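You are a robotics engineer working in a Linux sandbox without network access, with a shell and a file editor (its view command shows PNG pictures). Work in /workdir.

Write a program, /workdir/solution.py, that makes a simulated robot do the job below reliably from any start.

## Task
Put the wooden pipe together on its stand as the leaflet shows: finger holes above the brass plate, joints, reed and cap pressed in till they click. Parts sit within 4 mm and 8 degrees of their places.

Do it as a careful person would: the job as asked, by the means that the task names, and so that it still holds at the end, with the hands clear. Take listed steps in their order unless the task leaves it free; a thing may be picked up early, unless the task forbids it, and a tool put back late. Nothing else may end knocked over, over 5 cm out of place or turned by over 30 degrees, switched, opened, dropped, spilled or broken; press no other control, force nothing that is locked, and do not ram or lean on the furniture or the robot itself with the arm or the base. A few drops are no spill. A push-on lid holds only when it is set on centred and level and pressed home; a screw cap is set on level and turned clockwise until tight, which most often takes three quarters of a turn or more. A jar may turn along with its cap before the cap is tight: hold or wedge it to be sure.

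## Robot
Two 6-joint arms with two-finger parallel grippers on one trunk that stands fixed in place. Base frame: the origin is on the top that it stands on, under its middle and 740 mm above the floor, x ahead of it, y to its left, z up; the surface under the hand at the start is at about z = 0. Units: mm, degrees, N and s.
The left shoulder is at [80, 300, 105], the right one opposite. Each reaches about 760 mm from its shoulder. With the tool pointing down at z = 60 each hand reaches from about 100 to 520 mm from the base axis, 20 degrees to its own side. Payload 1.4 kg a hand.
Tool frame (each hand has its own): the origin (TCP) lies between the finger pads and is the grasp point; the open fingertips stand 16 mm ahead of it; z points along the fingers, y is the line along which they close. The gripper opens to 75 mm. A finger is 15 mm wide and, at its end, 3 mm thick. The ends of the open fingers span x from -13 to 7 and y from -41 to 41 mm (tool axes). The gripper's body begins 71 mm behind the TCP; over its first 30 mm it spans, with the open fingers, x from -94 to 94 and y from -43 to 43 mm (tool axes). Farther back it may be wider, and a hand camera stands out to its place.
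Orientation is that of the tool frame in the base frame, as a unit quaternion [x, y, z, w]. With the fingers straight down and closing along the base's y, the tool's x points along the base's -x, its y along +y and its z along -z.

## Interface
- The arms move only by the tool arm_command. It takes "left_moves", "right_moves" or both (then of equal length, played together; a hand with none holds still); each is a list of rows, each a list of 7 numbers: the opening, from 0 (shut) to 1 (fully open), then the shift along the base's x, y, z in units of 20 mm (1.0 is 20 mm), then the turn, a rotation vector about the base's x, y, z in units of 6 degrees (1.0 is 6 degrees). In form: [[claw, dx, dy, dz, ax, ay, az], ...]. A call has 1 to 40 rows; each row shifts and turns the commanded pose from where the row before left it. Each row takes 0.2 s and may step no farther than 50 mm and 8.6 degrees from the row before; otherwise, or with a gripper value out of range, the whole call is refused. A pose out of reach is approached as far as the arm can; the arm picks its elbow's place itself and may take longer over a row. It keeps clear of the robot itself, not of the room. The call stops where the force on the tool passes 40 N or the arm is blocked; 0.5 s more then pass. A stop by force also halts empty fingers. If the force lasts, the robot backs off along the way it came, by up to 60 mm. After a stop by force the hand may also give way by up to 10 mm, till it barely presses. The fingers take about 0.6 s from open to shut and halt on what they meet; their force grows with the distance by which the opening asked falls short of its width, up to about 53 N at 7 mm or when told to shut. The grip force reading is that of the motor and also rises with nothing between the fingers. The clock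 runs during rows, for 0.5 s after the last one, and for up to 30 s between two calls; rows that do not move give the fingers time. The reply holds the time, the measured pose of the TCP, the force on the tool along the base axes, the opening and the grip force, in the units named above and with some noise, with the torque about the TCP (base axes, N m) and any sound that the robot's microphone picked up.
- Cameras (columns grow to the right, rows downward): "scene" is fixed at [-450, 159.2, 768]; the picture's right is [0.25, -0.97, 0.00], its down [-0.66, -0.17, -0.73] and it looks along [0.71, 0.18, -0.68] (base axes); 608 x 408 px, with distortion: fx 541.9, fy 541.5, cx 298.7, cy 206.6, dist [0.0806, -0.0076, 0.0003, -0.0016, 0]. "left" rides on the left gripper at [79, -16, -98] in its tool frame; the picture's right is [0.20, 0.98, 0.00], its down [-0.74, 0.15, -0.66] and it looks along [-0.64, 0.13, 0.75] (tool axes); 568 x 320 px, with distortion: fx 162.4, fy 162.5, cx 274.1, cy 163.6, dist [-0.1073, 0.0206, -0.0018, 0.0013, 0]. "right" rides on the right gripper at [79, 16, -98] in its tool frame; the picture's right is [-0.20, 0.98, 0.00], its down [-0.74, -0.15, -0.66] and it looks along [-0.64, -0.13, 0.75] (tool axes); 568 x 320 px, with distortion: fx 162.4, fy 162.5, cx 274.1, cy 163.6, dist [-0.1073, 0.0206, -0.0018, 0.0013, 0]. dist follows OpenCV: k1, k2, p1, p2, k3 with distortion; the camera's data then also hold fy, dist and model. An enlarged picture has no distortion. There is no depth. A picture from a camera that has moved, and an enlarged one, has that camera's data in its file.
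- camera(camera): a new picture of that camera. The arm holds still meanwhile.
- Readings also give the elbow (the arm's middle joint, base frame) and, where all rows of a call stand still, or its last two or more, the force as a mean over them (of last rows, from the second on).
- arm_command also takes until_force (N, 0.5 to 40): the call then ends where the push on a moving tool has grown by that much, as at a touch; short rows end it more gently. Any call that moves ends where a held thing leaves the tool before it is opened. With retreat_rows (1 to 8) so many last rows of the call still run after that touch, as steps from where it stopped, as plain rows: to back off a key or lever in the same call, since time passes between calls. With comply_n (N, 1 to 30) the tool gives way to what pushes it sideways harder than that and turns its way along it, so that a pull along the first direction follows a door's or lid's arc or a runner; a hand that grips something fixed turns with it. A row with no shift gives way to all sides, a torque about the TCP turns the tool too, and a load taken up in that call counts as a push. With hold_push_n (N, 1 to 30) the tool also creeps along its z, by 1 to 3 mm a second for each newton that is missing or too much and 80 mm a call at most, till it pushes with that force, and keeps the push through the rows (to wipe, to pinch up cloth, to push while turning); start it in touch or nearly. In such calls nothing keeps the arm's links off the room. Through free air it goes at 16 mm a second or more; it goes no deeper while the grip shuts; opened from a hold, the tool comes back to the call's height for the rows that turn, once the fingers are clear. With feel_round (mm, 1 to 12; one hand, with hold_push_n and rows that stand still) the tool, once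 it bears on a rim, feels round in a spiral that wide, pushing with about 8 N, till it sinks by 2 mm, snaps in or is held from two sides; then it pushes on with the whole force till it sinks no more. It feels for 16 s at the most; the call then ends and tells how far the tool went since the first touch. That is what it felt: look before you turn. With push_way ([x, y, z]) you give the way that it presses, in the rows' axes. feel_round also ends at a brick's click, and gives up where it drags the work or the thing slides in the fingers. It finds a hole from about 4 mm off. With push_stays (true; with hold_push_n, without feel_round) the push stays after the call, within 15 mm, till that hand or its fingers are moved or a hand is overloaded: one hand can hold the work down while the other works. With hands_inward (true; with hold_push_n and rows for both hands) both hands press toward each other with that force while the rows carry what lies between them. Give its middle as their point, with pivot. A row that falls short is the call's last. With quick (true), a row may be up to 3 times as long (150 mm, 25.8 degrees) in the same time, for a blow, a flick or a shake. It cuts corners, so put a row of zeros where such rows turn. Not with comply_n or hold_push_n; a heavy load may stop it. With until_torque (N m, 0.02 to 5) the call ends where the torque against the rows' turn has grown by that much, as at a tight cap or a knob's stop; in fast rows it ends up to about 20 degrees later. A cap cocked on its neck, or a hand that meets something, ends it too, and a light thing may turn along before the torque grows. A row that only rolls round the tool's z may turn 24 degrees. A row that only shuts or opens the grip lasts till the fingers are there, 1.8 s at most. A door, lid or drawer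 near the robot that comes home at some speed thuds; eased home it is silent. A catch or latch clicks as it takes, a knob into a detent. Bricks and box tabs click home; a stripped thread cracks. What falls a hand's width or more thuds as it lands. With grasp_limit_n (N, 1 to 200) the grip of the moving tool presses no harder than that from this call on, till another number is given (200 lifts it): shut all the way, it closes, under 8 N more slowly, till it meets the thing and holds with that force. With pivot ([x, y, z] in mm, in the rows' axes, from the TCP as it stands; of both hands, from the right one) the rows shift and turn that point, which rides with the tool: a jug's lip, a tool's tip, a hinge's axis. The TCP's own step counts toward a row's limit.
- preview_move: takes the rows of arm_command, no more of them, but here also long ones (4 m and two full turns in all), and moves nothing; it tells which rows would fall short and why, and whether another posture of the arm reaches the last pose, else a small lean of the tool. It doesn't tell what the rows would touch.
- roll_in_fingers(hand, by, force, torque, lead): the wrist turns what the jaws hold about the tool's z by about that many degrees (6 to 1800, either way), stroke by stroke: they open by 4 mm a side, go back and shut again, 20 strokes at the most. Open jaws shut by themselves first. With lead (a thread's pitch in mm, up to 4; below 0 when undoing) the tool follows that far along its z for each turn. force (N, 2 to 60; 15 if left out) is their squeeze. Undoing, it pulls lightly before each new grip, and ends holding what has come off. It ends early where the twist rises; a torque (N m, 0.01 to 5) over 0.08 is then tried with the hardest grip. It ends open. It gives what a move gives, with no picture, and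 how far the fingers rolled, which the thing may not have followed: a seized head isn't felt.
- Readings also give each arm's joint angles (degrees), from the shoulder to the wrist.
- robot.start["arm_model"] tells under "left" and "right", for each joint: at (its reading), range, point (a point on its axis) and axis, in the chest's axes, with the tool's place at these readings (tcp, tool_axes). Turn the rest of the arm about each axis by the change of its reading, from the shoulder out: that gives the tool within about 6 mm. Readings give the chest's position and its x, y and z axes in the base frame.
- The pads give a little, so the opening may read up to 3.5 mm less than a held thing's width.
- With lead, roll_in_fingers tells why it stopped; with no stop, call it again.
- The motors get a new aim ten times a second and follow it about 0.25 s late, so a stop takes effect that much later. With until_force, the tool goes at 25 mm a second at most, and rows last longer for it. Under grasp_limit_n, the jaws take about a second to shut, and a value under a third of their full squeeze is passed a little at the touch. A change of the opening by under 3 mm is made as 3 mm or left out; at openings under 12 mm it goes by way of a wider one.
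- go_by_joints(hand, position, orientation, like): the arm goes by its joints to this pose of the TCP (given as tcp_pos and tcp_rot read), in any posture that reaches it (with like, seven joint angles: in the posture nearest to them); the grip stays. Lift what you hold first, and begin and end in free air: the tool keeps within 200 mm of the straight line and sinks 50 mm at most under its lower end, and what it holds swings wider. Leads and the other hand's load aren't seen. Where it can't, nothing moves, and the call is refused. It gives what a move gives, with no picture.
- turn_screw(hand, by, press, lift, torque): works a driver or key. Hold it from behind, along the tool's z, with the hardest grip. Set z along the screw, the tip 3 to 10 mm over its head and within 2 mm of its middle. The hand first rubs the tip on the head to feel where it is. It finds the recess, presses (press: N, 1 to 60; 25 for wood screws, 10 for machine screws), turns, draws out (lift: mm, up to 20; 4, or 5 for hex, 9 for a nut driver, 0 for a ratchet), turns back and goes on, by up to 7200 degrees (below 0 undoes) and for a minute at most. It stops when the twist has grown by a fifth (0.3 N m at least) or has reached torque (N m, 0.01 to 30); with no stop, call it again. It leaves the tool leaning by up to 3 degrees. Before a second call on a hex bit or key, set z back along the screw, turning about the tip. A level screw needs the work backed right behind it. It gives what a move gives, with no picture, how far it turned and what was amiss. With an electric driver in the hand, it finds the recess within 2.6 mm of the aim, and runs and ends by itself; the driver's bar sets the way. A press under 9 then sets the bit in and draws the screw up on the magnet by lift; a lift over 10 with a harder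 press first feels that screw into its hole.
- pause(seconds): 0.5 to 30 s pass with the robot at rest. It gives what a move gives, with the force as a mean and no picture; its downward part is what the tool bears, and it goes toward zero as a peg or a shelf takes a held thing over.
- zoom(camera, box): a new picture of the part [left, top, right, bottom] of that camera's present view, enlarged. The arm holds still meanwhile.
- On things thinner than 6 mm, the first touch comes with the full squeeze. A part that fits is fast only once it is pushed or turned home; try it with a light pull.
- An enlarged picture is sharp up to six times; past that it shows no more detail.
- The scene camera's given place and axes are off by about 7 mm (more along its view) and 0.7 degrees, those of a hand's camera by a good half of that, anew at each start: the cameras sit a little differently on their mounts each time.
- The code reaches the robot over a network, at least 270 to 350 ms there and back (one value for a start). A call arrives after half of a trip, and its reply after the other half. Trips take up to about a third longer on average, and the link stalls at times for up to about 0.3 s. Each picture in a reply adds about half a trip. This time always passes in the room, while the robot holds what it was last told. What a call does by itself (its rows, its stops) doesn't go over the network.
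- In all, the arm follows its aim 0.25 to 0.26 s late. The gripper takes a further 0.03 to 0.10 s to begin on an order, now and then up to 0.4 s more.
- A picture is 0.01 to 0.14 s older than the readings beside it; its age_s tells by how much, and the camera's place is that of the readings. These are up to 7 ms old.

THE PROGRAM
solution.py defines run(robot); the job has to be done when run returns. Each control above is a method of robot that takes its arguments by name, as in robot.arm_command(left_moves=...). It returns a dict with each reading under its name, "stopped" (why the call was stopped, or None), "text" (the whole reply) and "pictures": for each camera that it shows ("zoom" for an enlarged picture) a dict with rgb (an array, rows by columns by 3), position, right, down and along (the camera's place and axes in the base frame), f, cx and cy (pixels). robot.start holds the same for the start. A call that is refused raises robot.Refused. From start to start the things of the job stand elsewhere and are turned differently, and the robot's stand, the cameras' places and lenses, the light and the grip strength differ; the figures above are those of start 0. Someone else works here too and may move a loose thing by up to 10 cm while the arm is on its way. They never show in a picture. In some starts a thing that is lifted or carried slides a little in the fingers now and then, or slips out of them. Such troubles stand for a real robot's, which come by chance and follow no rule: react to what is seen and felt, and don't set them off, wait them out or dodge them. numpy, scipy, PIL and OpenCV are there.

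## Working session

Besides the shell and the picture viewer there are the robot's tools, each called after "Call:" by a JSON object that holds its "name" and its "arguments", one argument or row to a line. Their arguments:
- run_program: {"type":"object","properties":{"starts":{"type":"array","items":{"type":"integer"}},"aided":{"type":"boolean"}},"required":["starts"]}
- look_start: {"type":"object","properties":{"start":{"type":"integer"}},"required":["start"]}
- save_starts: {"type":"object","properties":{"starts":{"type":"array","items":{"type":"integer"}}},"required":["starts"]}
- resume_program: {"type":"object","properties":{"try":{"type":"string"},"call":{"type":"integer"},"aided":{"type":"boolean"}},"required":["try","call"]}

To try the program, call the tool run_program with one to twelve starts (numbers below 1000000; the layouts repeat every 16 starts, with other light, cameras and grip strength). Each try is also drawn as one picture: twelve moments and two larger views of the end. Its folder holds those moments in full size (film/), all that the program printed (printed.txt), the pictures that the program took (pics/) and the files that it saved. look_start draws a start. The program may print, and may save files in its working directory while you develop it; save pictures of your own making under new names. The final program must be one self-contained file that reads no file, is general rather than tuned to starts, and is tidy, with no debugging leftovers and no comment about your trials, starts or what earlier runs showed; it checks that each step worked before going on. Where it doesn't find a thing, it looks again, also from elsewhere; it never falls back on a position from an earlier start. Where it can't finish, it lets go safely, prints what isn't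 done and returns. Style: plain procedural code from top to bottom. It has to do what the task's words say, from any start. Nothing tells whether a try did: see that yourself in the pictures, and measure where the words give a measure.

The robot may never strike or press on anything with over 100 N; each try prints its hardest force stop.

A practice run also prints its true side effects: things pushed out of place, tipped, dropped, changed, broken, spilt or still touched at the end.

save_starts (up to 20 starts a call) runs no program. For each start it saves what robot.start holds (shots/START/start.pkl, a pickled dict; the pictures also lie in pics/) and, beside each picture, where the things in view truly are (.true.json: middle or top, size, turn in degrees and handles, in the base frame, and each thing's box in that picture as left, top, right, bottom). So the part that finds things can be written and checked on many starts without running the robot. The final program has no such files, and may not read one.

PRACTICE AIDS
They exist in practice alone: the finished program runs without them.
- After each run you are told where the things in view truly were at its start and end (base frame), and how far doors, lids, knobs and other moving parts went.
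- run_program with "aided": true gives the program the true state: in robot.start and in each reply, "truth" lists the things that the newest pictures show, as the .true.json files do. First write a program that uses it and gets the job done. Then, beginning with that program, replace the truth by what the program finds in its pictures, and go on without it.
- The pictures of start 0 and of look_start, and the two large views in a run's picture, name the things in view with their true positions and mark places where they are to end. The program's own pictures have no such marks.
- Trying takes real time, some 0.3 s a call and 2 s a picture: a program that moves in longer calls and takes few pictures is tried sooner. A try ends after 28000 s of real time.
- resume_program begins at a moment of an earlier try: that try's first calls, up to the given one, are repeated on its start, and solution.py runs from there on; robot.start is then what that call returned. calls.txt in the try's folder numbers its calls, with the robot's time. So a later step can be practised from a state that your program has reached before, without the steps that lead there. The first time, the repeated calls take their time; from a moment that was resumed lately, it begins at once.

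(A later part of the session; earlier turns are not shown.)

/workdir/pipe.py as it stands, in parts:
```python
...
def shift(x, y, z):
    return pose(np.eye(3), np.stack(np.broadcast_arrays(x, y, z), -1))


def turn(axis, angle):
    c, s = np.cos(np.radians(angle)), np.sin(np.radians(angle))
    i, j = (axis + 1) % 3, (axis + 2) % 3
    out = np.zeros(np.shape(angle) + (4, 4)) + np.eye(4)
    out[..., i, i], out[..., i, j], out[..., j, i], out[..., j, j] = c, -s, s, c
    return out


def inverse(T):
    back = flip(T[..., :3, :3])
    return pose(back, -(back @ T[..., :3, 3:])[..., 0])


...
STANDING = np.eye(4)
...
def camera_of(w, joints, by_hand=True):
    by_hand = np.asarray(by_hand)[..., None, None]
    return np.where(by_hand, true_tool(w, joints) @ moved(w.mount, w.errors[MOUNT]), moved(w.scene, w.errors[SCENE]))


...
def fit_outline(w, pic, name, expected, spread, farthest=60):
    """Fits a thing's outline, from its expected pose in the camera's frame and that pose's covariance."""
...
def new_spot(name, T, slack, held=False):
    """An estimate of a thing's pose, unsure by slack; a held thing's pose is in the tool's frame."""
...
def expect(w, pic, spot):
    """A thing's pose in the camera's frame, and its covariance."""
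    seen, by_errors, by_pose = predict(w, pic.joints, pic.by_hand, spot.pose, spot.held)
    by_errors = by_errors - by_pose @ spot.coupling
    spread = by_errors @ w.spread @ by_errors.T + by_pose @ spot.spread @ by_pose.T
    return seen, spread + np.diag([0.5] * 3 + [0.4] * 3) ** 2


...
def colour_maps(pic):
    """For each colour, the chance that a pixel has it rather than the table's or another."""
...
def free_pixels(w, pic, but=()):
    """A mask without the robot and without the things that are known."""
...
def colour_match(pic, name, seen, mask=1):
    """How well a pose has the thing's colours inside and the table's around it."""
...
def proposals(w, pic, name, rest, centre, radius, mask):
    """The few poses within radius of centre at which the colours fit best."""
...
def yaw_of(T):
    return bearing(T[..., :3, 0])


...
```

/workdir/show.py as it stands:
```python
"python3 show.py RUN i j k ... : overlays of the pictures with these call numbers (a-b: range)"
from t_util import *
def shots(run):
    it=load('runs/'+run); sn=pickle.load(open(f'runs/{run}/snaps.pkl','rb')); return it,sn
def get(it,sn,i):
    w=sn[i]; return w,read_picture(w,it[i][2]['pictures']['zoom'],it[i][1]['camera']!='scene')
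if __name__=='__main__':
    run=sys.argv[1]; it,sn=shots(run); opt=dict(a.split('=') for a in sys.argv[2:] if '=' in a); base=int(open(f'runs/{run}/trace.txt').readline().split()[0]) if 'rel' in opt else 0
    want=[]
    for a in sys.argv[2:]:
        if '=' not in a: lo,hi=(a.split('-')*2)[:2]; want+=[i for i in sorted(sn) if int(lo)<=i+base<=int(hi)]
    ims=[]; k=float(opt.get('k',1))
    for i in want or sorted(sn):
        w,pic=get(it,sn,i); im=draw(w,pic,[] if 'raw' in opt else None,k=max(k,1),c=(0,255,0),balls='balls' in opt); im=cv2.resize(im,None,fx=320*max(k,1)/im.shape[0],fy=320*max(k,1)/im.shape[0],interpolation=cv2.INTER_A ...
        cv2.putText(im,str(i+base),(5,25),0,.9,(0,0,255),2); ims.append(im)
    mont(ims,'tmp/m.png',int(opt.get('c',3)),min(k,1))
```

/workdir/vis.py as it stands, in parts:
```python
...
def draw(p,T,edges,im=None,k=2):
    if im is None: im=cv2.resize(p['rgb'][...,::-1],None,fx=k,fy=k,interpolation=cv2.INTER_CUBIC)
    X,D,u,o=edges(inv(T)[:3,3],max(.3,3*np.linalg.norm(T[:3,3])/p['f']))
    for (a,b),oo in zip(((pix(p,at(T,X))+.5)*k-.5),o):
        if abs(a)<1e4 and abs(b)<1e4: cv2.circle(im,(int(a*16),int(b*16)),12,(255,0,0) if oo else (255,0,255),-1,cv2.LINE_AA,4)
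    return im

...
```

```bash
cd /workdir && ls -la runs/027_*/log.pkl | awk '{print $5,$9}'; cat dev.py; OMP_NUM_THREADS=1 python3 show.py 027_start64 1 11 23 33 39 42 48 63 95 c=3 k=1
```

```text
18532466 runs/027_start60/log.pkl
18141367 runs/027_start61/log.pkl
27019280 runs/027_start62/log.pkl
25362223 runs/027_start63/log.pkl
3314166 runs/027_start64/log.pkl
2886731 runs/027_start65/log.pkl
28403155 runs/027_start66/log.pkl
25400067 runs/027_start67/log.pkl
18665094 runs/027_start68/log.pkl
29250563 runs/027_start70/log.pkl
37146695 runs/027_start71/log.pkl
"development helpers: logging wrapper round the robot and simple moves"
import numpy as np, pickle, time, cv2
from kin import *
class Log:
    def __init__(s,robot):
        s.r=robot; s.start=robot.start; s.Refused=robot.Refused; s.items=[('start',{},s.strip(robot.start),'')]; s.tag=''; s.n=0
    def strip(s,r):
        o={k:v for k,v in r.items() if k not in('pictures','text')}
        o['pictures']={k:{**{a:b for a,b in p.items() if a!='rgb'},'jpg':cv2.imencode('.jpg',p['rgb'][...,::-1],[1,97,cv2.IMWRITE_JPEG_SAMPLING_FACTOR,cv2.IMWRITE_JPEG_SAMPLING_FACTOR_444])[1]} for k,p in r.get('pictures',{}).items()}
        o['text']=r.get('text')
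        return o
    def __getattr__(s,name):
        def f(**k):
            if len(s.items)>1400: raise RuntimeError('too many calls')
            r=getattr(s.r,name)(**k); s.items.append((name,k,s.strip(r),s.tag)); return r
        return f
    def save(s): pickle.dump(s.items,open('log.pkl','wb'))
def load(path):
    it=pickle.load(open(path+'/log.pkl','rb'))
    for n,k,r,t in it:
        for p in r['pictures'].values(): p['rgb']=cv2.imdecode(p['jpg'],1)[...,::-1].copy()
    return it
def rd(r,h): return pose(Rot.from_quat(r[h+'_tcp_rot']).as_matrix(),r[h+'_tcp_pos'])
def project(p,X):
    d=np.atleast_2d(X)-p['position']; z=d@p['along']; x=d@p['right']/z; y=d@p['down']/z
    if 'dist' in p:
        k1,k2,p1,p2,k3=p['dist']; r2=x*x+y*y; g=1+r2*(k1+r2*(k2+r2*k3))
        x,y=x*g+2*p1*x*y+p2*(r2+2*x*x),y*g+p1*(r2+2*y*y)+2*p2*x*y
    return np.c_[p['f']*x+p['cx'],p.get('fy',p['f'])*y+p['cy']]
class Arm:
    def __init__(s,robot,h):
        s.R=robot; s.h=h; s.side=1 if h=='left' else -1; s.last=robot.start; s.cmd=rd(s.last,h); s.claw=1
    def rows(s,Ts,**k):
        rows=[]
        for T in Ts:
            dp=T[:3,3]-s.cmd[:3,3]; dr=Rot.from_matrix(T[:3,:3]@s.cmd[:3,:3].T).as_rotvec(degrees=True)
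            n=int(max(1,np.ceil(max(np.linalg.norm(dp)/k.get('step',45),np.linalg.norm(dr)/8))))
            rows+=[[s.claw,*map(float,dp/n/20),*map(float,dr/n/6)]]*n; s.cmd=T.copy()
        k.pop('step',0)
        for i in range(0,len(rows),40):
            s.last=s.R.arm_command(**{s.h+'_moves':rows[i:i+40]},**k)
            if s.last['stopped']: print('STOP',s.last['stopped']); break
        return s.last
    def joints(s,T):
        a=ik(s.cmd,s.side); b=ik(T,s.side); n=int(np.abs(b-a).max()/6)+1
        return s.rows([fk(a+(b-a)*(i+1)/n,s.side) for i in range(n)])
    def err(s):
        T=rd(s.last,s.h); return (T[:3,3]-s.cmd[:3,3]).round(1), Rot.from_matrix(T[:3,:3]@s.cmd[:3,:3].T).as_rotvec(degrees=True).round(1)
```

View /workdir/tmp/m.png

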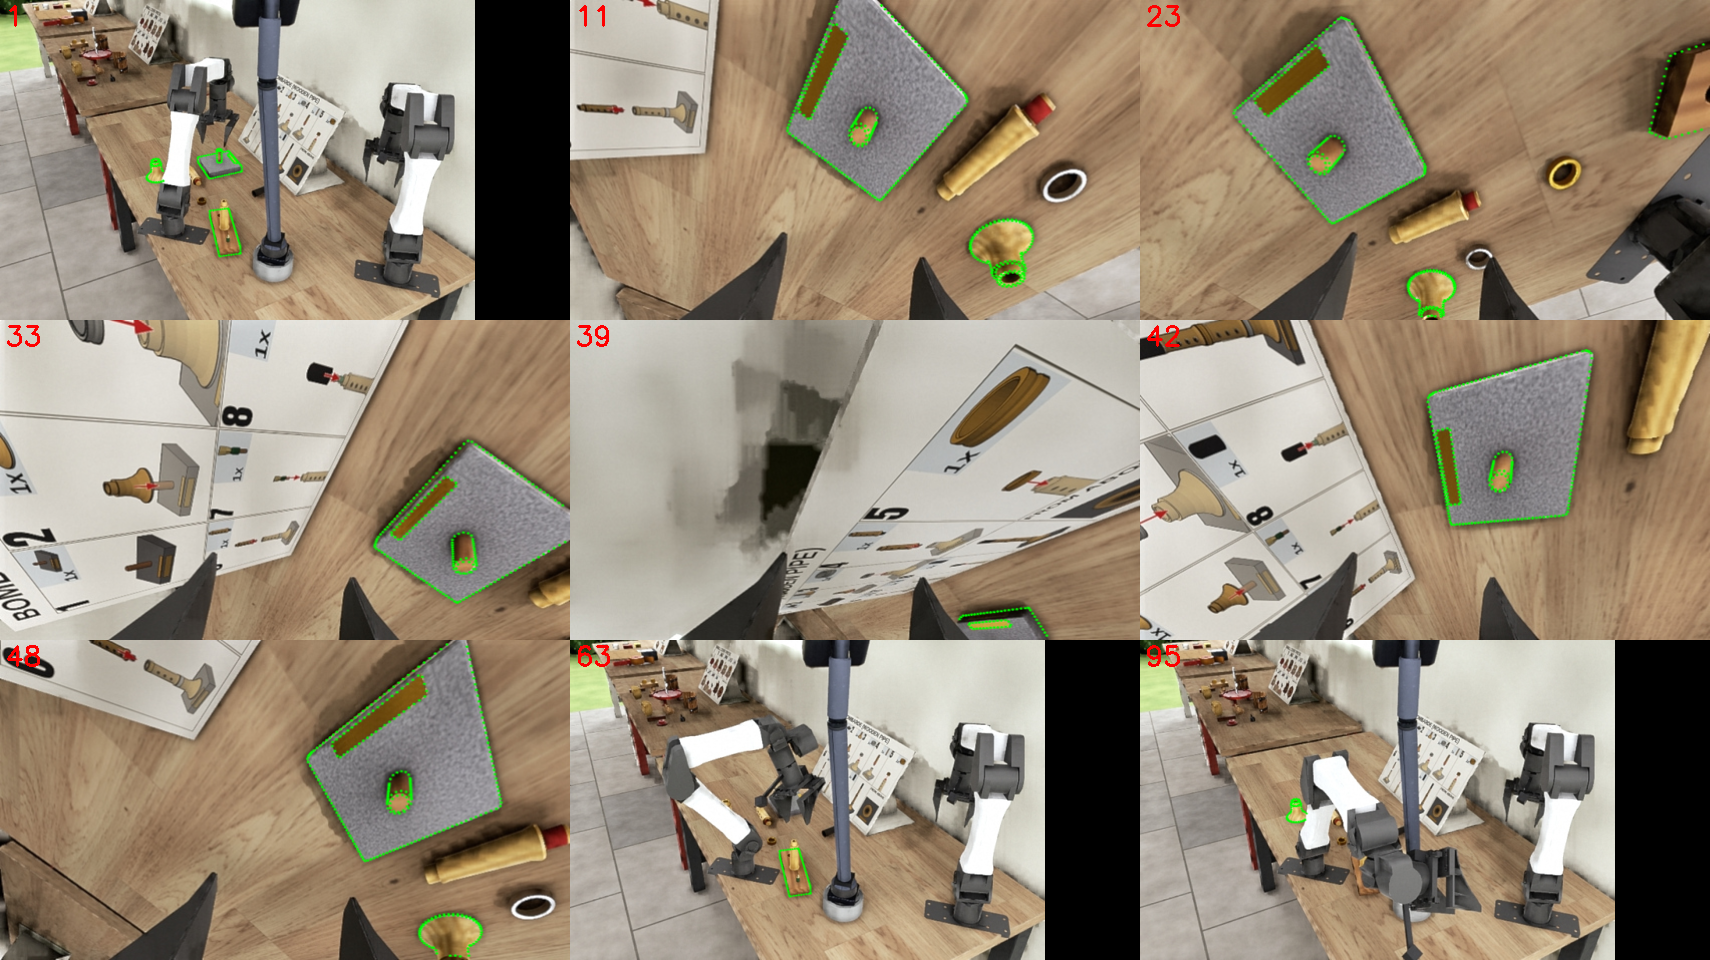

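```bash
cd /workdir && cat t_over.py; cat > t_l64.py <<'EOF'
from show import *
import pipe
it,sn=shots('027_start64'); w,pic=get(it,sn,1); w.things={}; w.spots=[]
print([x for x in it[0][2]['truth'] if x['name']=='leaflet'])
t=[x for x in it[0][2]['truth'] if x['name']=='leaflet'][0]
T=shift(*t['centre'][:2],0)@turn(Z,t['yaw']+90); print(T[:3,3])
C=camera_of(w,pic.joints,False); mask=free_pixels(w,pic)
ims=[]
for yaw in (0,90,180,270):
    T=shift(*t['centre'][:2],0)@turn(Z,t['yaw']+yaw); print(yaw,colour_match(pic,'leaflet',inverse(C)@T,mask))
P=proposals(w,pic,'leaflet',STANDING,np.array([300,0,0]),750,mask)
for T in P:
    f=fit_outline(w,pic,'leaflet',*expect(w,pic,new_spot('leaflet',T,[16,16,.5,.5,.5,10])),farthest=12)
    print(T[:2,3],yaw_of(T),'%.2f'%colour_match(pic,'leaflet',inverse(C)@T,mask), f and '%.2f %.2f %.2f'%(f.score,f.grain,f.share), f and (C@f.seen)[:3,3])
m=colour_maps(pic); k=3
a=cv2.resize(pic.rgb[...,::-1],None,fx=k,fy=k,interpolation=cv2.INTER_CUBIC); a=draw(w,pic,['leaflet'],k=k,im=a,seen=inverse(C)@P[0])
b=cv2.resize(np.dstack([m['white'],m['white'],m['table']])*255,None,fx=k,fy=k).astype(np.uint8)
cv2.imwrite('tmp/m.png',np.hstack([a[150:850,700:1500],b[150:850,700:1500]]))
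EOF
python3 t_l64.py
```

```text
"the first look on all saved starts"
from t_util import *
import glob,os,pipe
from multiprocessing import Pool
def undist(p):
    K=np.array([[p['f'],0,p['cx']],[0,p['fy'],p['cy']],[0,0,1]]); N=np.array([[p['f'],0,p['cx']],[0,p['f'],p['cy']],[0,0,1]])
    return {**p,'rgb':cv2.undistort(p['rgb'],K,np.array(p['dist']),None,N)}
def truth_of(s): return {NAMES[x['name']]:tpose(x) for k in (s%16,s) for c in('scene','left','right') for x in json.load(open(f'/workdir/shots/{k}/pics/000_{c}.true.json'))['things']}
def start_of(s):
    st=pickle.load(open(f'shots/{s}/start.pkl','rb')); st.setdefault('text',''); return st
ALL=sorted(int(f) for f in os.listdir('shots'))
def work(s):
    st=start_of(s); tr=truth_of(s); hand='left' if tr['stand'][1,3]>0 else 'right'; log=[]; pipe.dbg=lambda *a: log.append(a)
    R=SimpleNamespace(start=st,zoom=lambda camera,box:{'pictures':{'zoom':undist(st['pictures'][camera])}})
    w=begin(R,hand); c=overview(w); res={}
    for n in('leaflet','stand','rack','bell'):
        m=[a[2] for a in log if a[0]=='seek' and a[1]==n]
        e=np.linalg.norm(middle_of(w,n)-carry(tr[n],[SHAPES[n].middle if n!='leaflet' else [0,0,133]])[0]) if n in w.things and n in tr else -1 if n in w.things else None
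        res[n]=(e,m[-1] if m else 0)
    return s,res,c[1]*w.base[1,3]>0
if __name__=='__main__':
    with Pool(2) as p: R=p.map(work,ALL)
    for n in('leaflet','stand','rack','bell'):
        print(n,'found',sum(r[n][0] is not None and r[n][0]<70 for s,r,ok in R),'WRONG',[(s,round(r[n][0]),round(float(r[n][1]),2)) for s,r,ok in R if r[n][0] is not None and r[n][0]>70],'missed',sorted((s%16,s) for s,r,ok in R if r[n][0] is None) if n in('leaflet','stand') else '')
    print('wrong hand',[s for s,r,ok in R if not ok])
[{'name': 'leaflet', 'centre': [549.0, 69.0, 133.0], 'size': [420.0, 193.0, 265.0], 'yaw': -137.0, 'tilt': 0, 'foot_top_z': [0.0, 265.0]}]
[ 549.0   69.0    0.0]
0 0.3029138
90 0.20174794
180 0.26044586
270 0.14254929
[438.3  -3.2] -114.0 0.49 0.29 0.10 0.79 [439.9 -11.4   3.2]
[ 481.3   51.6] -126.0 0.45 0.28 0.09 0.92 [ 478.5   82.0    7.6]
[481.6 -15.6] -162.00000000000003 0.42 0.30 0.20 1.00 [ 483.6    9.0    1.0]
[ 482.7    6.9] -108.00000000000001 0.41 0.30 0.12 0.74 [486.5  -7.7   7.1]
[ 301.6   14.4] -162.00000000000003 0.41 0.41 0.16 1.00 [278.7  -1.5   0.5]
[ 545.1   30.2] -84.00000000000003 0.40 0.33 0.09 0.84 [551.2   1.1  -6.0]
[390.1 -45.4] -149.99999999999997 0.40 0.35 0.16 1.00 [395.0 -33.1  12.0]
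[ 465.9 -118.7] -36.000000000000014 0.40 0.22 0.01 0.83 [ 441.2 -133.5  -11.3]
[ 451.3   96.6] -126.0 0.39 0.36 0.22 0.94 [ 490.5  105.2   12.6]
[ 388.8   26.7] -131.99999999999997 0.39 0.37 0.21 1.00 [ 445.2   20.3   10.0]
[ 538.4  101.7] -96.0 0.38 0.26 0.05 0.95 [510.7  96.3 -17.7]
[ 496.3  111.6] -126.0 0.38 0.37 0.24 0.94 [ 499.3  104.0    6.1]
[ 445.7   58.4] -5.999999999999997 0.38 0.38 0.16 1.00 [ 472.2   70.0   17.6]
[250.2 -12.8] -138.00000000000003 0.38 0.33 0.06 1.00 [275.2 -17.5  10.3]
[ 542.9   46.6] -120.00000000000001 0.38 0.26 0.11 1.00 [528.7  54.1 -11.3]
[ 365.2  115.2] -48.000000000000036 0.38 0.35 0.10 0.86 [335.9 127.1  -4.3]
```

View /workdir/tmp/m.png

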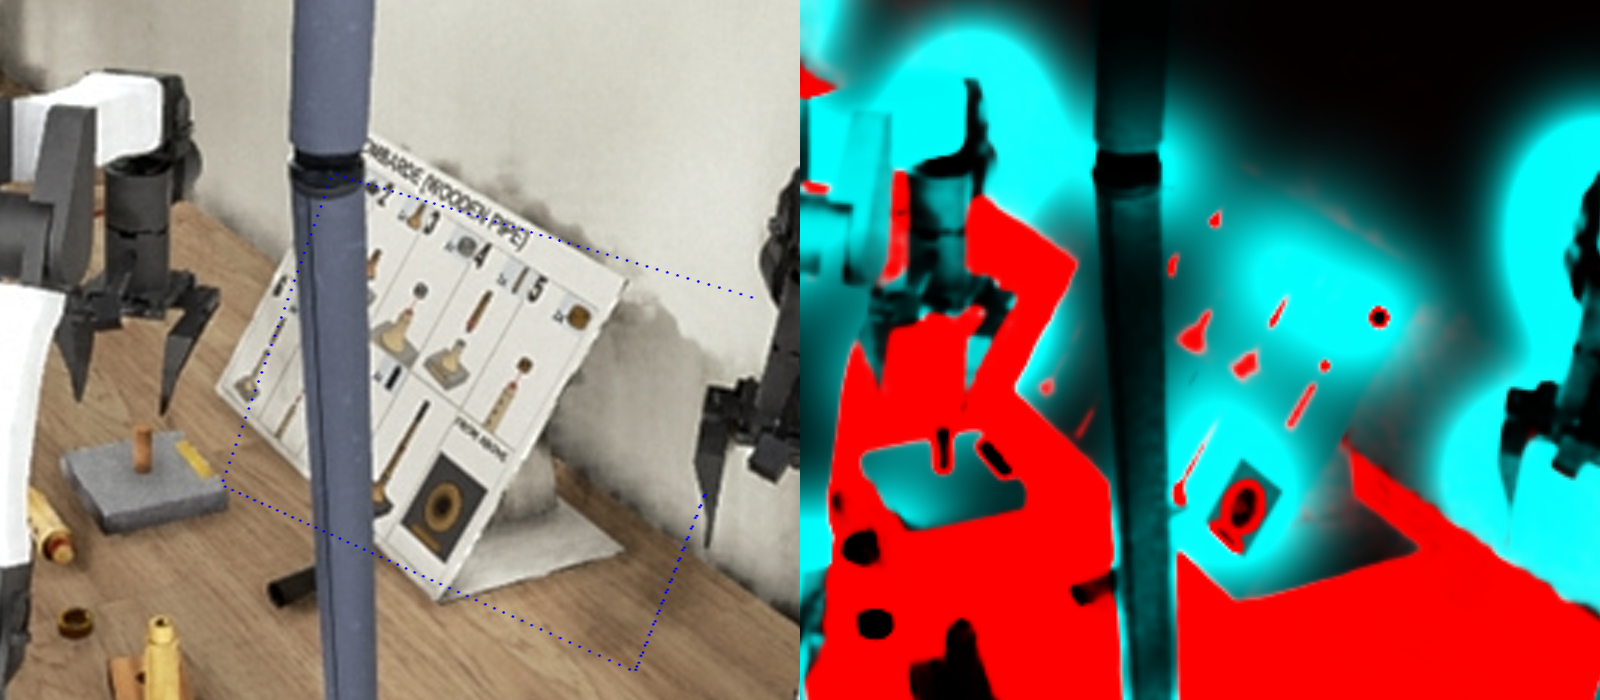

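```bash
cd /workdir && grep -v "recheck\|lower\|seek\|observe\|travel(.*True\|go_look.*True\|   -> \|holes\|miss \|line_up\|twins\|CHECKPOINT\|bear \|eased" runs/027_start69/trace.txt | cut -c1-150 | awk '$1>=380' | head -210
```

```text
 387  995.9   locate(stand)
 387  995.9     inspect(stand)
 393 1001.2  -> True
 393 1001.2 fit_part(bell)
 393 1001.2   fetch(bell)
 393 1001.2     locate(bell)
 393 1001.2       inspect(bell)
 402 1013.2       forget(bell)
 402 1013.2       search({..},[ 361.7 -240.4    0.3],120,14)
 444 1084.2       inspect(bell)
 450 1091.4     plan bell -3.20 pick -1.54 put -1.66 spin 35 az 335 tilt 15.00 roll 0 h [42 -2  5  0] feasible 315 294
 450 1091.4     take(bell,T[-2.6 -1.9 46.3])
 459 1103.3       gripped 32.10 [-0.0 -0.0  0.1  0.1 -0.4 -0.1]
 459 1103.3     bring(bell,<ns>)
 466 1111.0       insert(bell,301.28)
 487 1138.1         inserted bell 24.13 [0.0 0.0]
 487 1138.1       leave_on_pipe(bell)
 489 1142.0   inspect(bell,20)
 495 1150.1   on pipe bell [-1.3  0.8 -0.8] tilt 0.41
 495 1150.1  -> True
 495 1150.1 fit_part(wide ferrule)
 495 1150.1   fetch(wide ferrule)
 495 1150.1     locate(wide ferrule)
 495 1150.1       inspect(wide ferrule)
 499 1166.6           travel([ 74.1  -7.9 122.8  59.4 -10.8 -13.3]) -> False
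 502 1180.1     plan wide ferrule -1.41 pick -1.02 put -0.40 spin 235 az 335 tilt 22.50 roll 0 h [ 8.0  1.0 11.5  2.5] feasible 125 297
 502 1180.1     take(wide ferrule,T[ 2.0  2.8 19.2])
 512 1192.7       gripped 32.80 [ 0.2  0.1 -0.0  0.0  0.3 -0.1]
 512 1192.7     bring(wide ferrule,<ns>)
 520 1206.9       insert(wide ferrule,101.13)
 537 1226.4         inserted wide ferrule 51.39 [0.0 0.0]
 537 1226.4       leave_on_pipe(wide ferrule)
 539 1230.2   inspect(wide ferrule,20)
 545 1237.3   on pipe wide ferrule [ 0.2 -0.5 -0.2] tilt 0.43
 545 1237.3  -> True
 545 1237.3 fit_part(thick joint)
 545 1237.3   fetch(thick joint)
 545 1237.3     locate(thick joint)
 545 1237.3       inspect(thick joint)
 551 1247.4     plan thick joint -2.66 pick -0.68 put -1.98 spin 0.02 az 5 tilt 67.50 roll 180 h [42 -2  5  0] feasible 27 653
 551 1247.4     take(thick joint,T[-3.9 -0.0 45.8])
 556 1252.2     locate(thick joint)
 556 1252.2       inspect(thick joint)
 562 1260.3     plan thick joint -2.73 pick -0.75 put -1.98 spin 102.87 az 5 tilt 67.50 roll 180 h [42 -2  5  0] feasible 21 652
 562 1260.3     take(thick joint,T[ 0.9 -3.8 45.8])
 574 1275.2       gripped 27.70 [-0.7  0.1  0.8  0.2  0.3  0.2]
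 574 1275.2     bring(thick joint,<ns>)
 581 1286.1       insert(thick joint,-96.77)
 598 1307.8         inserted thick joint 54.59 [0.0 0.0]
 598 1307.8       leave_on_pipe(thick joint)
 600 1311.6   inspect(thick joint,20)
 606 1325.7   on pipe thick joint [ 1.1 -0.2 10.9] tilt 0.99
 606 1325.7   face(thick joint)
 606 1325.7     measure_facing([thick joint])
 614 1331.6       yaws [-95.3 -94.8] stand 1.07
 614 1331.6     facing error 96.10
 614 1331.6     stroke(thick joint,96.10)
 614 1331.6       stroke 96.10 2.08 az 15 tilt 30.00
 614 1331.6       take(thick joint,T[-4.1 -1.1 45.3])
 626 1349.2         gripped 28.60 [-0.6 -0.4  0.5  0.2 -0.1  0.1]
 632 1360.5       turned [-1.2  0.2  0.1 -0.1  0.2 -0.1] F [ 0.9 -2.3  0.7]
 634 1364.4     measure_facing([thick joint])
 638 1369.2       yaws [1.9 1.7] stand 1.08
 638 1369.2     facing error -0.71
 638 1369.2   take_in_place(thick joint)
 638 1369.2     in place -1.47 tilt 30.00
 638 1369.2     take(thick joint,T[-3.8  1.8 85.3])
 646 1382.2       gripped 26.70 [ 0.6 -0.4 -0.8 -0.1 -0.1  0.1]
 646 1382.2   press_home(thick joint)
 654 1392.1     TEXT heard: snap
 655 1396.2   leave_on_pipe(thick joint)
 657 1400.1   inspect(thick joint,20)
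 663 1408.5   on pipe thick joint [ 0.8 -0.8  0.5] tilt 2.25
 663 1408.5   face(thick joint)
 663 1408.5     measure_facing([thick joint])
 667 1411.6       yaws [2.0 2.0] stand 1.08
 667 1411.6     facing error -0.95
 667 1411.6  -> True
 667 1411.6 fit_part(narrow ferrule)
 667 1411.6   fetch(narrow ferrule)
 667 1411.6     locate(narrow ferrule)
 667 1411.6       inspect(narrow ferrule)
 673 1420.9     plan narrow ferrule -1.57 pick -0.83 put -0.74 spin 195 az 335 tilt 30.00 roll 0 h [ 8.0  1.0 11.5  2.5] feasible 244 59
 673 1420.9     take(narrow ferrule,T[ 4.7  1.3 18.9])
 685 1435.9       gripped 27.70 [ 1.0 -0.5  0.7  0.1 -0.1  0.6]
 685 1435.9     bring(narrow ferrule,<ns>)
 692 1444.9       insert(narrow ferrule,141.08)
 706 1461.9         inserted narrow ferrule 94.58 [0.0 0.0]
 706 1461.9       leave_on_pipe(narrow ferrule)
 708 1465.8   inspect(narrow ferrule,20)
 714 1472.2   on pipe narrow ferrule [ 1.5 -2.2 -0.7] tilt 1.22
 714 1472.2  -> True
 714 1472.2 fit_part(slim joint)
 714 1472.2   turn_aside(arr(23,))
 714 1472.2     stroke(thick joint,-11.49)
 714 1472.2       stroke -11.49 0.54 az 335 tilt 52.50
 714 1472.2       take(thick joint,T[-4.7  2.2 71.5])
 724 1488.3         gripped 27.10 [ 1.3 -0.2 -0.9  0.1  0.2 -0.0]
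 727 1491.7       turned [ 0.1  0.2  0.0 -0.2 -0.2  0.2] F [-1.9 -2.1 -0.3]
 729 1495.5     measure_facing([thick joint])
 733 1500.9       yaws [-9.1 -8.2] stand 1.06
 733 1500.9   fetch(slim joint)
 733 1500.9     locate(slim joint)
 733 1500.9       locate(rack)
 733 1500.9         search({..},[ 326.3 -342.4],120,14)
 775 1564.3         inspect(rack)
 781 1572.8       search({..},[ 326.3 -342.4],120,14)
 823 1640.9       search({..},[ 326.3 -342.4],120,14)
 832 1660.0       inspect(slim joint)
 838 1671.5     plan slim joint -inf pick -inf put -inf spin 0.24 az 5 tilt 0.00 roll 0 h [42 -2  7  0] feasible 37 127
 838 1671.5     relay -2.93 T[ 358.0 -456.8   12.0]
 838 1671.5     take(slim joint,T[-5.7 -0.0 53.5])
 843 1678.4     locate(slim joint)
 843 1678.4       inspect(slim joint)
 849 1689.3     plan slim joint -inf pick -inf put -inf spin 0.10 az 5 tilt 0.00 roll 0 h [42 -2  7  0] feasible 37 127
 849 1689.3     relay -2.96 T[ 233.7 -254.3   11.8]
 849 1689.3     take(slim joint,T[-5.7 -0.0 69.5])
 854 1695.5     locate(slim joint)
 854 1695.5       inspect(slim joint)
 860 1705.2     plan slim joint -inf pick -inf put -inf spin 0.28 az 5 tilt 0.00 roll 0 h [42 -2  7  0] feasible 37 128
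 860 1705.2     relay -3.04 T[ 217.0 -218.4   11.7]
 860 1705.2     take(slim joint,T[-5.7 -0.0 69.5])
 872 1721.5       gripped 23.70 [-0.2  0.4 -0.1  0.0  0.2 -0.0]
 872 1721.5     bring(slim joint,<ns>)
 876 1723.8       slid 23.70 0.71 0.71 0.71 0.63 0.74 0.52 0.47 0.68 0.51 0.50 0.68 0.51 0.52 0.45 0.45 0.47 0.53 0.48 0.49
 876 1723.8       set_down(slim joint,T[ 217.0 -218.4   11.7])
 881 1731.7         slid 23.70 0.82 0.82 0.82 0.65 0.86 0.58 0.54 0.71 0.52 0.53 0.73 0.55 0.41 0.57 0.46 0.49 0.47 0.53 0.46
 886 1742.3     locate(slim joint)
 886 1742.3       inspect(slim joint)
 895 1753.2       forget(slim joint)
 895 1753.2       locate(rack)
 895 1753.2         inspect(rack)
 901 1766.2       search({..},[ 216.5 -215.7   13.9],120,14)
 904 1771.2       inspect(slim joint)
 910 1778.8     plan slim joint -2.06 pick -1.09 put -0.97 spin 0.01 az 355 tilt 67.50 roll 0 h [74 -2  7  0] feasible 66 128
 910 1778.8     take(slim joint,T[-7.2 -0.0 74.8])
 920 1793.9       gripped 22.50 [-0.1 -0.0 -0.6  0.2 -0.0  0.0]
 920 1793.9     bring(slim joint,<ns>)
 927 1805.6       insert(slim joint,346.35)
 949 1832.5         inserted slim joint 95.53 [0.0 0.0]
 949 1832.5       leave_on_pipe(slim joint)
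 951 1836.7   inspect(slim joint,20)
 958 1847.6   on pipe slim joint [ 2.1 -2.7  6.9] tilt 1.54
 958 1847.6   face(slim joint)
 958 1847.6     measure_facing([thick joint,slim joint])
 978 1873.1       yaws [ -9.2 -10.5  -9.6] [] stand 1.08
 978 1873.1     facing error 100
 978 1873.1     stroke(slim joint,100)
 978 1873.1       stroke 40 -0.10 az 325 tilt 60.00
 978 1873.1       take(slim joint,T[-5.8  4.1 75.8])
 990 1890.0         gripped 22.70 [ 0.4 -0.1  0.2 -0.2 -0.1 -0.1]
 994 1896.0       turned [ 0.1 -0.5 -0.0 -0.1  0.2 -0.1] F [-2.4 -2.1  1.4]
 996 1899.8     measure_facing([thick joint,slim joint])
1016 1919.6       yaws [8.5 8.5] [131.6 130.6] stand 1.10
1016 1919.6     facing error -122.64
1016 1919.6     stroke(slim joint,-122.64)
1016 1919.6       stroke -30.00 -0.08 az 215 tilt 60.00
1016 1919.6       take(slim joint,T[ 5.8  4.1 75.8])
1029 1939.5         gripped 22.70 [ 0.1 -0.1 -0.1 -0.1 -0.2 -0.1]
1035 1946.9       turned [-0.3  0.1 -1.1 -0.1  0.5 -0.1] F [-1.1 -1.2  0.0]
1037 1950.8     measure_facing([thick joint,slim joint])
1058 1972.3       yaws [-11.0 -10.8] [98.0] stand 1.10
1058 1972.3     facing error -108.87
1058 1972.3     stroke(slim joint,-108.87)
1058 1972.3       stroke -30.00 -0.15 az 245 tilt 60.00
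1058 1972.3       take(slim joint,T[ 3.0  6.4 75.8])
1069 1991.5         gripped 22.70 [ 0.5 -0.7  0.7 -0.1  0.0  0.1]
1074 1997.8       turned [ 0.2  0.3 -0.0  0.1  0.1 -0.1] F [-0.1 -0.5 -0.7]
1076 2001.6     measure_facing([thick joint,slim joint])
1089 2016.7       yaws [-19.7 -19.6] [] stand 1.10
1089 2016.7     facing error 100
1089 2016.7     stroke(slim joint,100)
1089 2016.7       stroke 30 -0.11 az 245 tilt 60.00
1089 2016.7       take(slim joint,T[ 3.0  6.4 75.8])
1100 2033.4         gripped 22.70 [ 0.3 -0.1  0.8  0.2  0.2 -0.0]
1106 2040.9       turned [-0.5  0.2 -0.2  0.2  0.3  0.2] F [ 0.6  0.5 -0.5]
1108 2044.8     measure_facing([thick joint,slim joint])
1129 2068.9       yaws [1.8 0.2 1.7] [98.3] stand 1.10
1129 2068.9     facing error -96.57
1129 2068.9     stroke(slim joint,-96.57)
1129 2068.9       stroke -30.00 -0.14 az 245 tilt 60.00
1129 2068.9       take(slim joint,T[ 3.0  6.4 75.8])
1138 2085.5         gripped 22.90 [-0.6 -0.3 -1.0 -0.3  0.1 -0.2]
1144 2092.8       turned [ 0.2  0.1  0.2  0.1 -0.1 -0.1] F [-0.4  0.0  1.5]
1146 2096.7     measure_facing([thick joint,slim joint])
1158 2106.7       yaws [-13.3 -13.3] [] stand 1.11
1158 2106.7     facing error 100
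1158 2106.7     stroke(slim joint,100)
1158 2106.7       stroke 30 -0.11 az 245 tilt 60.00
1158 2106.7       take(slim joint,T[ 3.0  6.4 75.8])
1168 2121.4         gripped 22.70 [ 0.3 -0.2 -0.0  0.3  0.1  0.5]
1172 2126.8       turned [-0.1  0.4 -0.1 -0.0  0.0  0.3] F [-0.7 -1.0  2.8]
1174 2130.7     measure_facing([thick joint,slim joint])
1194 2154.3       yaws [12.6 12.7] [] stand 1.11
1194 2154.3     facing error 100
1194 2154.3     stroke(slim joint,100)
1194 2154.3       stroke 40 -0.06 az 215 tilt 60.00
1194 2154.3       take(slim joint,T[ 5.8  4.1 75.8])
1203 2170.4         gripped 22.70 [-0.1 -0.3 -0.6  0.1  0.0 -0.5]
1206 2175.4       turned [ 0.2  0.2 -0.5  0.1  0.0  0.2] F [-0.7  0.8 -0.9]
1208 2179.2     measure_facing([thick joint,slim joint])
1228 2203.2       yaws [43.2 43.8] [139.3 137.8] stand 1.12
1228 2203.2     facing error -95.04
1228 2203.2     stroke(slim joint,-95.04)
1228 2203.2       stroke -40.00 -0.16 az 215 tilt 60.00
1228 2203.2       take(slim joint,T[ 5.8  4.1 75.8])
1240 2221.6         gripped 22.70 [ 0.0  0.2  0.1 -0.2 -0.2 -0.0]
1243 2226.7       turned [ 0.6  0.3 -0.2  0.3 -0.2 -0.1] F [-0.8 -0.5  0.4]
1245 2230.5     measure_facing([thick joint,slim joint])
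1257 2237.9       yaws [9.6 9.6] [] stand 1.12
```

```bash
cd /workdir && awk '$1<400' runs/027_start69/trace.txt | grep -v "travel(.*True\|go_look.*True\|recheck\|lower" | awk '!($3 ~ /^seek/ && $(NF-7)+0<1.1 && $5+0<1.1 && $6+0<1.1)' | cut -c1-150 | head -230
```

```text
   0    0.0 DROPS [reed]
   1    0.0 seek leaflet 1.22 0.72 0.35 0.21 0.80 T[506.7 -49.0   0.0]
   1    0.0 seek rack 1.28 0.61 0.38 0.42 1.00 T[ 538.3 -426.2    0.0]
   1    0.0 seek stand 1.61 0.78 0.55 0.40 0.81 T[ 230.6 -346.2    0.0]
   1    0.0 seek bell 1.47 0.71 0.34 0.60 1.00 T[ 374.7 -203.7    0.0]
   2    0.0 seek leaflet 1.20 0.71 0.35 0.21 0.81 T[506.9 -49.0   0.0]
   2    0.0 seek rack 1.30 0.63 0.38 0.42 1.00 T[ 538.3 -426.8    0.0]
   2    0.0 seek stand 1.53 0.67 0.59 0.40 0.78 T[ 231.5 -348.4    0.0]
   2    0.0 seek bell 1.44 0.69 0.34 0.60 1.00 T[ 376.5 -196.6    0.0]
   2    0.0 survey([ 305.9 -263.2    0.0])
   3    6.1   search([leaflet,stand],[ 305.9 -263.2    0.0],250,20)
   6   10.4     observe(<pic>) -> [bell]
   9   14.1     observe(<pic>) -> [stand,bell]
  12   19.6     observe(<pic>) -> [bell]
  15   25.0     observe(<pic>) -> [stand,bell]
  18   32.0     observe(<pic>) -> []
  21   38.9     observe(<pic>) -> [stand,bell]
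  25   56.9     observe(<pic>) -> []
  29   79.7     observe(<pic>) -> [bell]
  32   87.4     observe(<pic>) -> []
  35   91.0     observe(<pic>) -> [stand]
  38   96.0     observe(<pic>) -> [stand,bell]
  41   99.8     observe(<pic>) -> [stand]
  44  104.9     observe(<pic>) -> [bell]
  47  111.9     observe(<pic>) -> []
  50  118.4     observe(<pic>) -> []
  53  124.5     observe(<pic>) -> [stand,bell]
  56  130.5     observe(<pic>) -> []
  60  144.6     observe(<pic>) -> []
  64  156.7     observe(<pic>) -> []
  67  161.7     observe(<pic>) -> [stand,bell]
  67  161.7    -> False
  68  161.7   seek leaflet 1.22 0.66 0.33 0.32 0.83 T[540.4  44.8   0.0]
  68  161.7   seek rack 1.29 0.61 0.38 0.42 1.00 T[ 538.4 -426.0    0.0]
  68  161.7   seek stand 1.56 0.70 0.51 0.49 1.00 T[ 237.0 -322.2    0.0]
  68  161.7   seek bell 1.48 0.74 0.33 0.59 1.00 T[ 393.6 -129.4    0.0]
  68  161.7   search([leaflet,stand],[ 313.5 -229.8   -0.0],250,20)
  71  172.2     observe(<pic>) -> [bell]
  74  176.8     observe(<pic>) -> [stand,bell]
  77  181.5     observe(<pic>) -> [stand,bell]
  80  186.7     observe(<pic>) -> [bell]
  83  194.2     observe(<pic>) -> []
  88  212.5     observe(<pic>) -> []
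  91  222.8     observe(<pic>) -> [stand]
  95  234.4     observe(<pic>) -> []
  98  240.8     observe(<pic>) -> [stand,bell]
 101  246.7     observe(<pic>) -> []
 105  258.1     observe(<pic>) -> []
 108  262.9     observe(<pic>) -> [stand]
 112  274.1     observe(<pic>) -> []
 116  285.5     observe(<pic>) -> [stand]
 119  290.7     observe(<pic>) -> [bell]
 122  297.7     observe(<pic>) -> []
 125  304.7     observe(<pic>) -> [stand,bell]
 125  304.7       travel([139.9  19.6  65.4  81.4   3.2 -19.5]) -> False
 125  304.7       travel([141.3  16.2  70.9  72.7  -0.9 -41.4]) -> False
 131  345.4     observe(<pic>) -> []
 131  345.4       travel([-87.9  20.8  68.9  63.5  19.1 106.5]) -> False
 138  392.3     observe(<pic>) -> []
 141  401.6     observe(<pic>) -> [stand,bell]
 141  401.6    -> False
 142  401.6   seek leaflet 1.71 0.81 0.50 0.57 0.86 T[569.9 125.5   0.0]
 142  401.6   seek rack 1.32 0.63 0.38 0.44 1.00 T[ 538.7 -427.8    0.0]
 142  401.6   seek stand 1.58 0.73 0.50 0.50 1.00 T[ 241.6 -305.5    0.0]
 142  401.6   seek bell 1.50 0.77 0.33 0.59 1.00 T[ 395.3 -130.8    0.0]
 142  401.6   search([leaflet,stand],[ 386.2 -245.7    0.0],250,20)
 142  401.6    -> True
 142  401.6   calibrate()
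 145  407.2     observe(<pic>) -> [stand,bell]
 145  407.2     seek narrow ferrule 2.04 0.59 0.83 0.88 1.00 T[ 259.9 -243.0    0.0]
 148  417.0     observe(<pic>) -> [stand]
 151  426.0     observe(<pic>) -> [stand,bell]
 151  426.0     seek cap 1.98 0.79 0.65 0.77 0.97 T[ 435.7 -323.8   12.0]
 154  431.4     observe(<pic>) -> [stand,cap]
 154  431.4     seek thick joint 1.25 0.66 0.35 0.35 0.87 T[ 407.5 -527.0   15.9]
 157  437.4     observe(<pic>) -> [stand,bell,cap,narrow ferrule]
 157  437.4     seek slim joint 1.10 0.50 0.31 0.41 0.97 T[ 521.6 -490.7    7.0]
 160  442.9     observe(<pic>) -> [stand,bell,cap]
 160  442.9     seek slim joint 1.28 0.58 0.31 0.56 1.00 T[ 568.7 -496.5    7.0]
 160  442.9     seek reed 1.22 0.76 0.17 0.41 0.79 T[ 572.8 -530.9   11.0]
 163  448.6     observe(<pic>) -> [stand,cap]
 166  455.7     observe(<pic>) -> [stand,bell,cap]
 166  455.7     seek thick joint 1.16 0.62 0.32 0.32 0.87 T[ 405.9 -525.1   15.9]
 166  455.7     twins stand 17.51 13.96 13.29 13.71
 166  455.7    -> True
 166  455.7   search({..},[ 386.2 -245.7    0.0],300,20)
 169  465.1     observe(<pic>) -> [stand,bell,cap]
 172  469.9     observe(<pic>) -> [bell]
 175  473.5     observe(<pic>) -> [bell]
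 178  479.9     observe(<pic>) -> [stand]
 181  483.6     observe(<pic>) -> [stand,reed]
 184  493.6     observe(<pic>) -> [bell,narrow ferrule]
 184  493.6     seek wide ferrule 1.85 0.60 0.71 0.77 1.00 T[  11.4 -131.2    0.0]
 187  499.3     observe(<pic>) -> [stand,bell,narrow ferrule]
 190  504.9     observe(<pic>) -> [bell,cap,reed]
 193  511.9     observe(<pic>) -> []
 196  519.3     observe(<pic>) -> [stand,bell,cap]
 199  528.2     observe(<pic>) -> []
 203  543.4     observe(<pic>) -> [wide ferrule]
 203  543.4       travel([74.5 18.2 67.5 80.7  6.8 98.1]) -> False
 203  543.4       travel([ 79.4  -0.2  86.9  61.5  23.2 101.0]) -> False
 206  566.4     observe(<pic>) -> []
 209  574.4     observe(<pic>) -> []
 209  574.4     seek thick joint 1.46 0.70 0.45 0.44 0.81 T[ 510.1 -558.0   15.9]
 209  574.4    -> True
 209  574.4   inspect(rack)
 218  584.9    -> False
 218  584.9   forget(rack)
 218  584.9   inspect(slim joint)
 227  597.6    -> False
 227  597.6   forget(slim joint)
 227  597.6   inspect(thick joint)
 230  602.5     holes thick joint 240 0.02 0.39 3
 233  606.1     holes thick joint 185 0.47 0.26 3
 233  606.1    -> True
 233  606.1   search({..},[ 386.2 -245.7    0.0],300,20)
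 236  610.8     observe(<pic>) -> [stand,bell,cap]
 239  617.1     observe(<pic>) -> [bell,cap,narrow ferrule]
 242  621.1     observe(<pic>) -> []
 245  626.8     observe(<pic>) -> [stand,bell,cap,narrow ferrule]
 248  632.4     observe(<pic>) -> [thick joint,cap]
 251  637.1     observe(<pic>) -> [stand,thick joint,bell,cap]
 254  642.4     observe(<pic>) -> [wide ferrule]
 257  647.7     observe(<pic>) -> []
 260  654.2     observe(<pic>) -> [stand]
 263  661.4     observe(<pic>) -> [thick joint]
 266  667.9     observe(<pic>) -> [stand]
 270  678.7     observe(<pic>) -> [bell]
 270  678.7       travel([133.9 -22.4 111.7  76.7   4.7  82.9]) -> False
 270  678.7       travel([133.6 -16.8 109.1  80.2   0.1  64.2]) -> False
 270  678.7       travel([136.9 -12.4 101.7  79.0   5.6  96.9]) -> False
 274  721.3     observe(<pic>) -> [wide ferrule]
 274  721.3       travel([ 69.5  14.6  78.8  74.5   9.3 103.7]) -> False
 279  747.7     observe(<pic>) -> []
 282  753.5     observe(<pic>) -> [stand,bell,cap,narrow ferrule]
 285  760.3     observe(<pic>) -> []
 288  768.8     observe(<pic>) -> []
 291  777.9     observe(<pic>) -> []
 294  787.0     observe(<pic>) -> [stand]
 297  796.4     observe(<pic>) -> []
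 297  796.4    -> False
 297  796.4   search({..},[ 386.2 -245.7    0.0],300,20)
 300  801.5     observe(<pic>) -> [stand,bell,cap,narrow ferrule]
 303  805.6     observe(<pic>) -> [bell]
 306  813.2     observe(<pic>) -> []
 309  819.6     observe(<pic>) -> [stand,bell,cap]
 312  824.5     observe(<pic>) -> [thick joint,cap]
 315  829.5     observe(<pic>) -> [stand]
 318  837.4     observe(<pic>) -> []
 323  863.8     observe(<pic>) -> [wide ferrule]
 327  882.3     observe(<pic>) -> [stand,bell,cap,narrow ferrule]
 330  888.1     observe(<pic>) -> []
 333  897.5     observe(<pic>) -> []
 336  904.3     observe(<pic>) -> [stand,bell,cap]
 339  909.2     observe(<pic>) -> [thick joint]
 342  915.3     observe(<pic>) -> []
 345  922.7     observe(<pic>) -> [bell,wide ferrule,narrow ferrule]
 348  926.5     observe(<pic>) -> [stand,thick joint,bell,cap]
 351  932.8     observe(<pic>) -> []
 355  944.4     observe(<pic>) -> []
 358  949.0     observe(<pic>) -> []
 361  957.3     observe(<pic>) -> [stand]
 361  957.3    -> False
 361  957.3  -> True
 361  957.3 CHECKPOINT 361 make_room
 361  957.3 make_room()
 361  957.3   locate(stand)
 361  957.3     inspect(stand)
 367  966.9       twins stand 4.33 3.50 3.53 3.55
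 367  966.9      -> True
 367  966.9    -> True
 367  966.9   room arr(11,) -1.56 T[ 255.1 -410.8    0.3]
 367  966.9   take(stand,T[-2.2  1.5 58.7])
 378  981.1     gripped 16.40 [ 0.0 -0.4 -0.3 -0.3 -0.1  0.1]
 378  981.1    -> True
 387  995.9   locate(stand)
 387  995.9     inspect(stand)
 393 1001.2       twins stand 4.58 3.69 3.56 3.60
 393 1001.2      -> True
 393 1001.2    -> True
 393 1001.2  -> True
 393 1001.2 CHECKPOINT 393 fit_part
 393 1001.2 fit_part(bell)
 393 1001.2   fetch(bell)
 393 1001.2     locate(bell)
 393 1001.2       inspect(bell)
```

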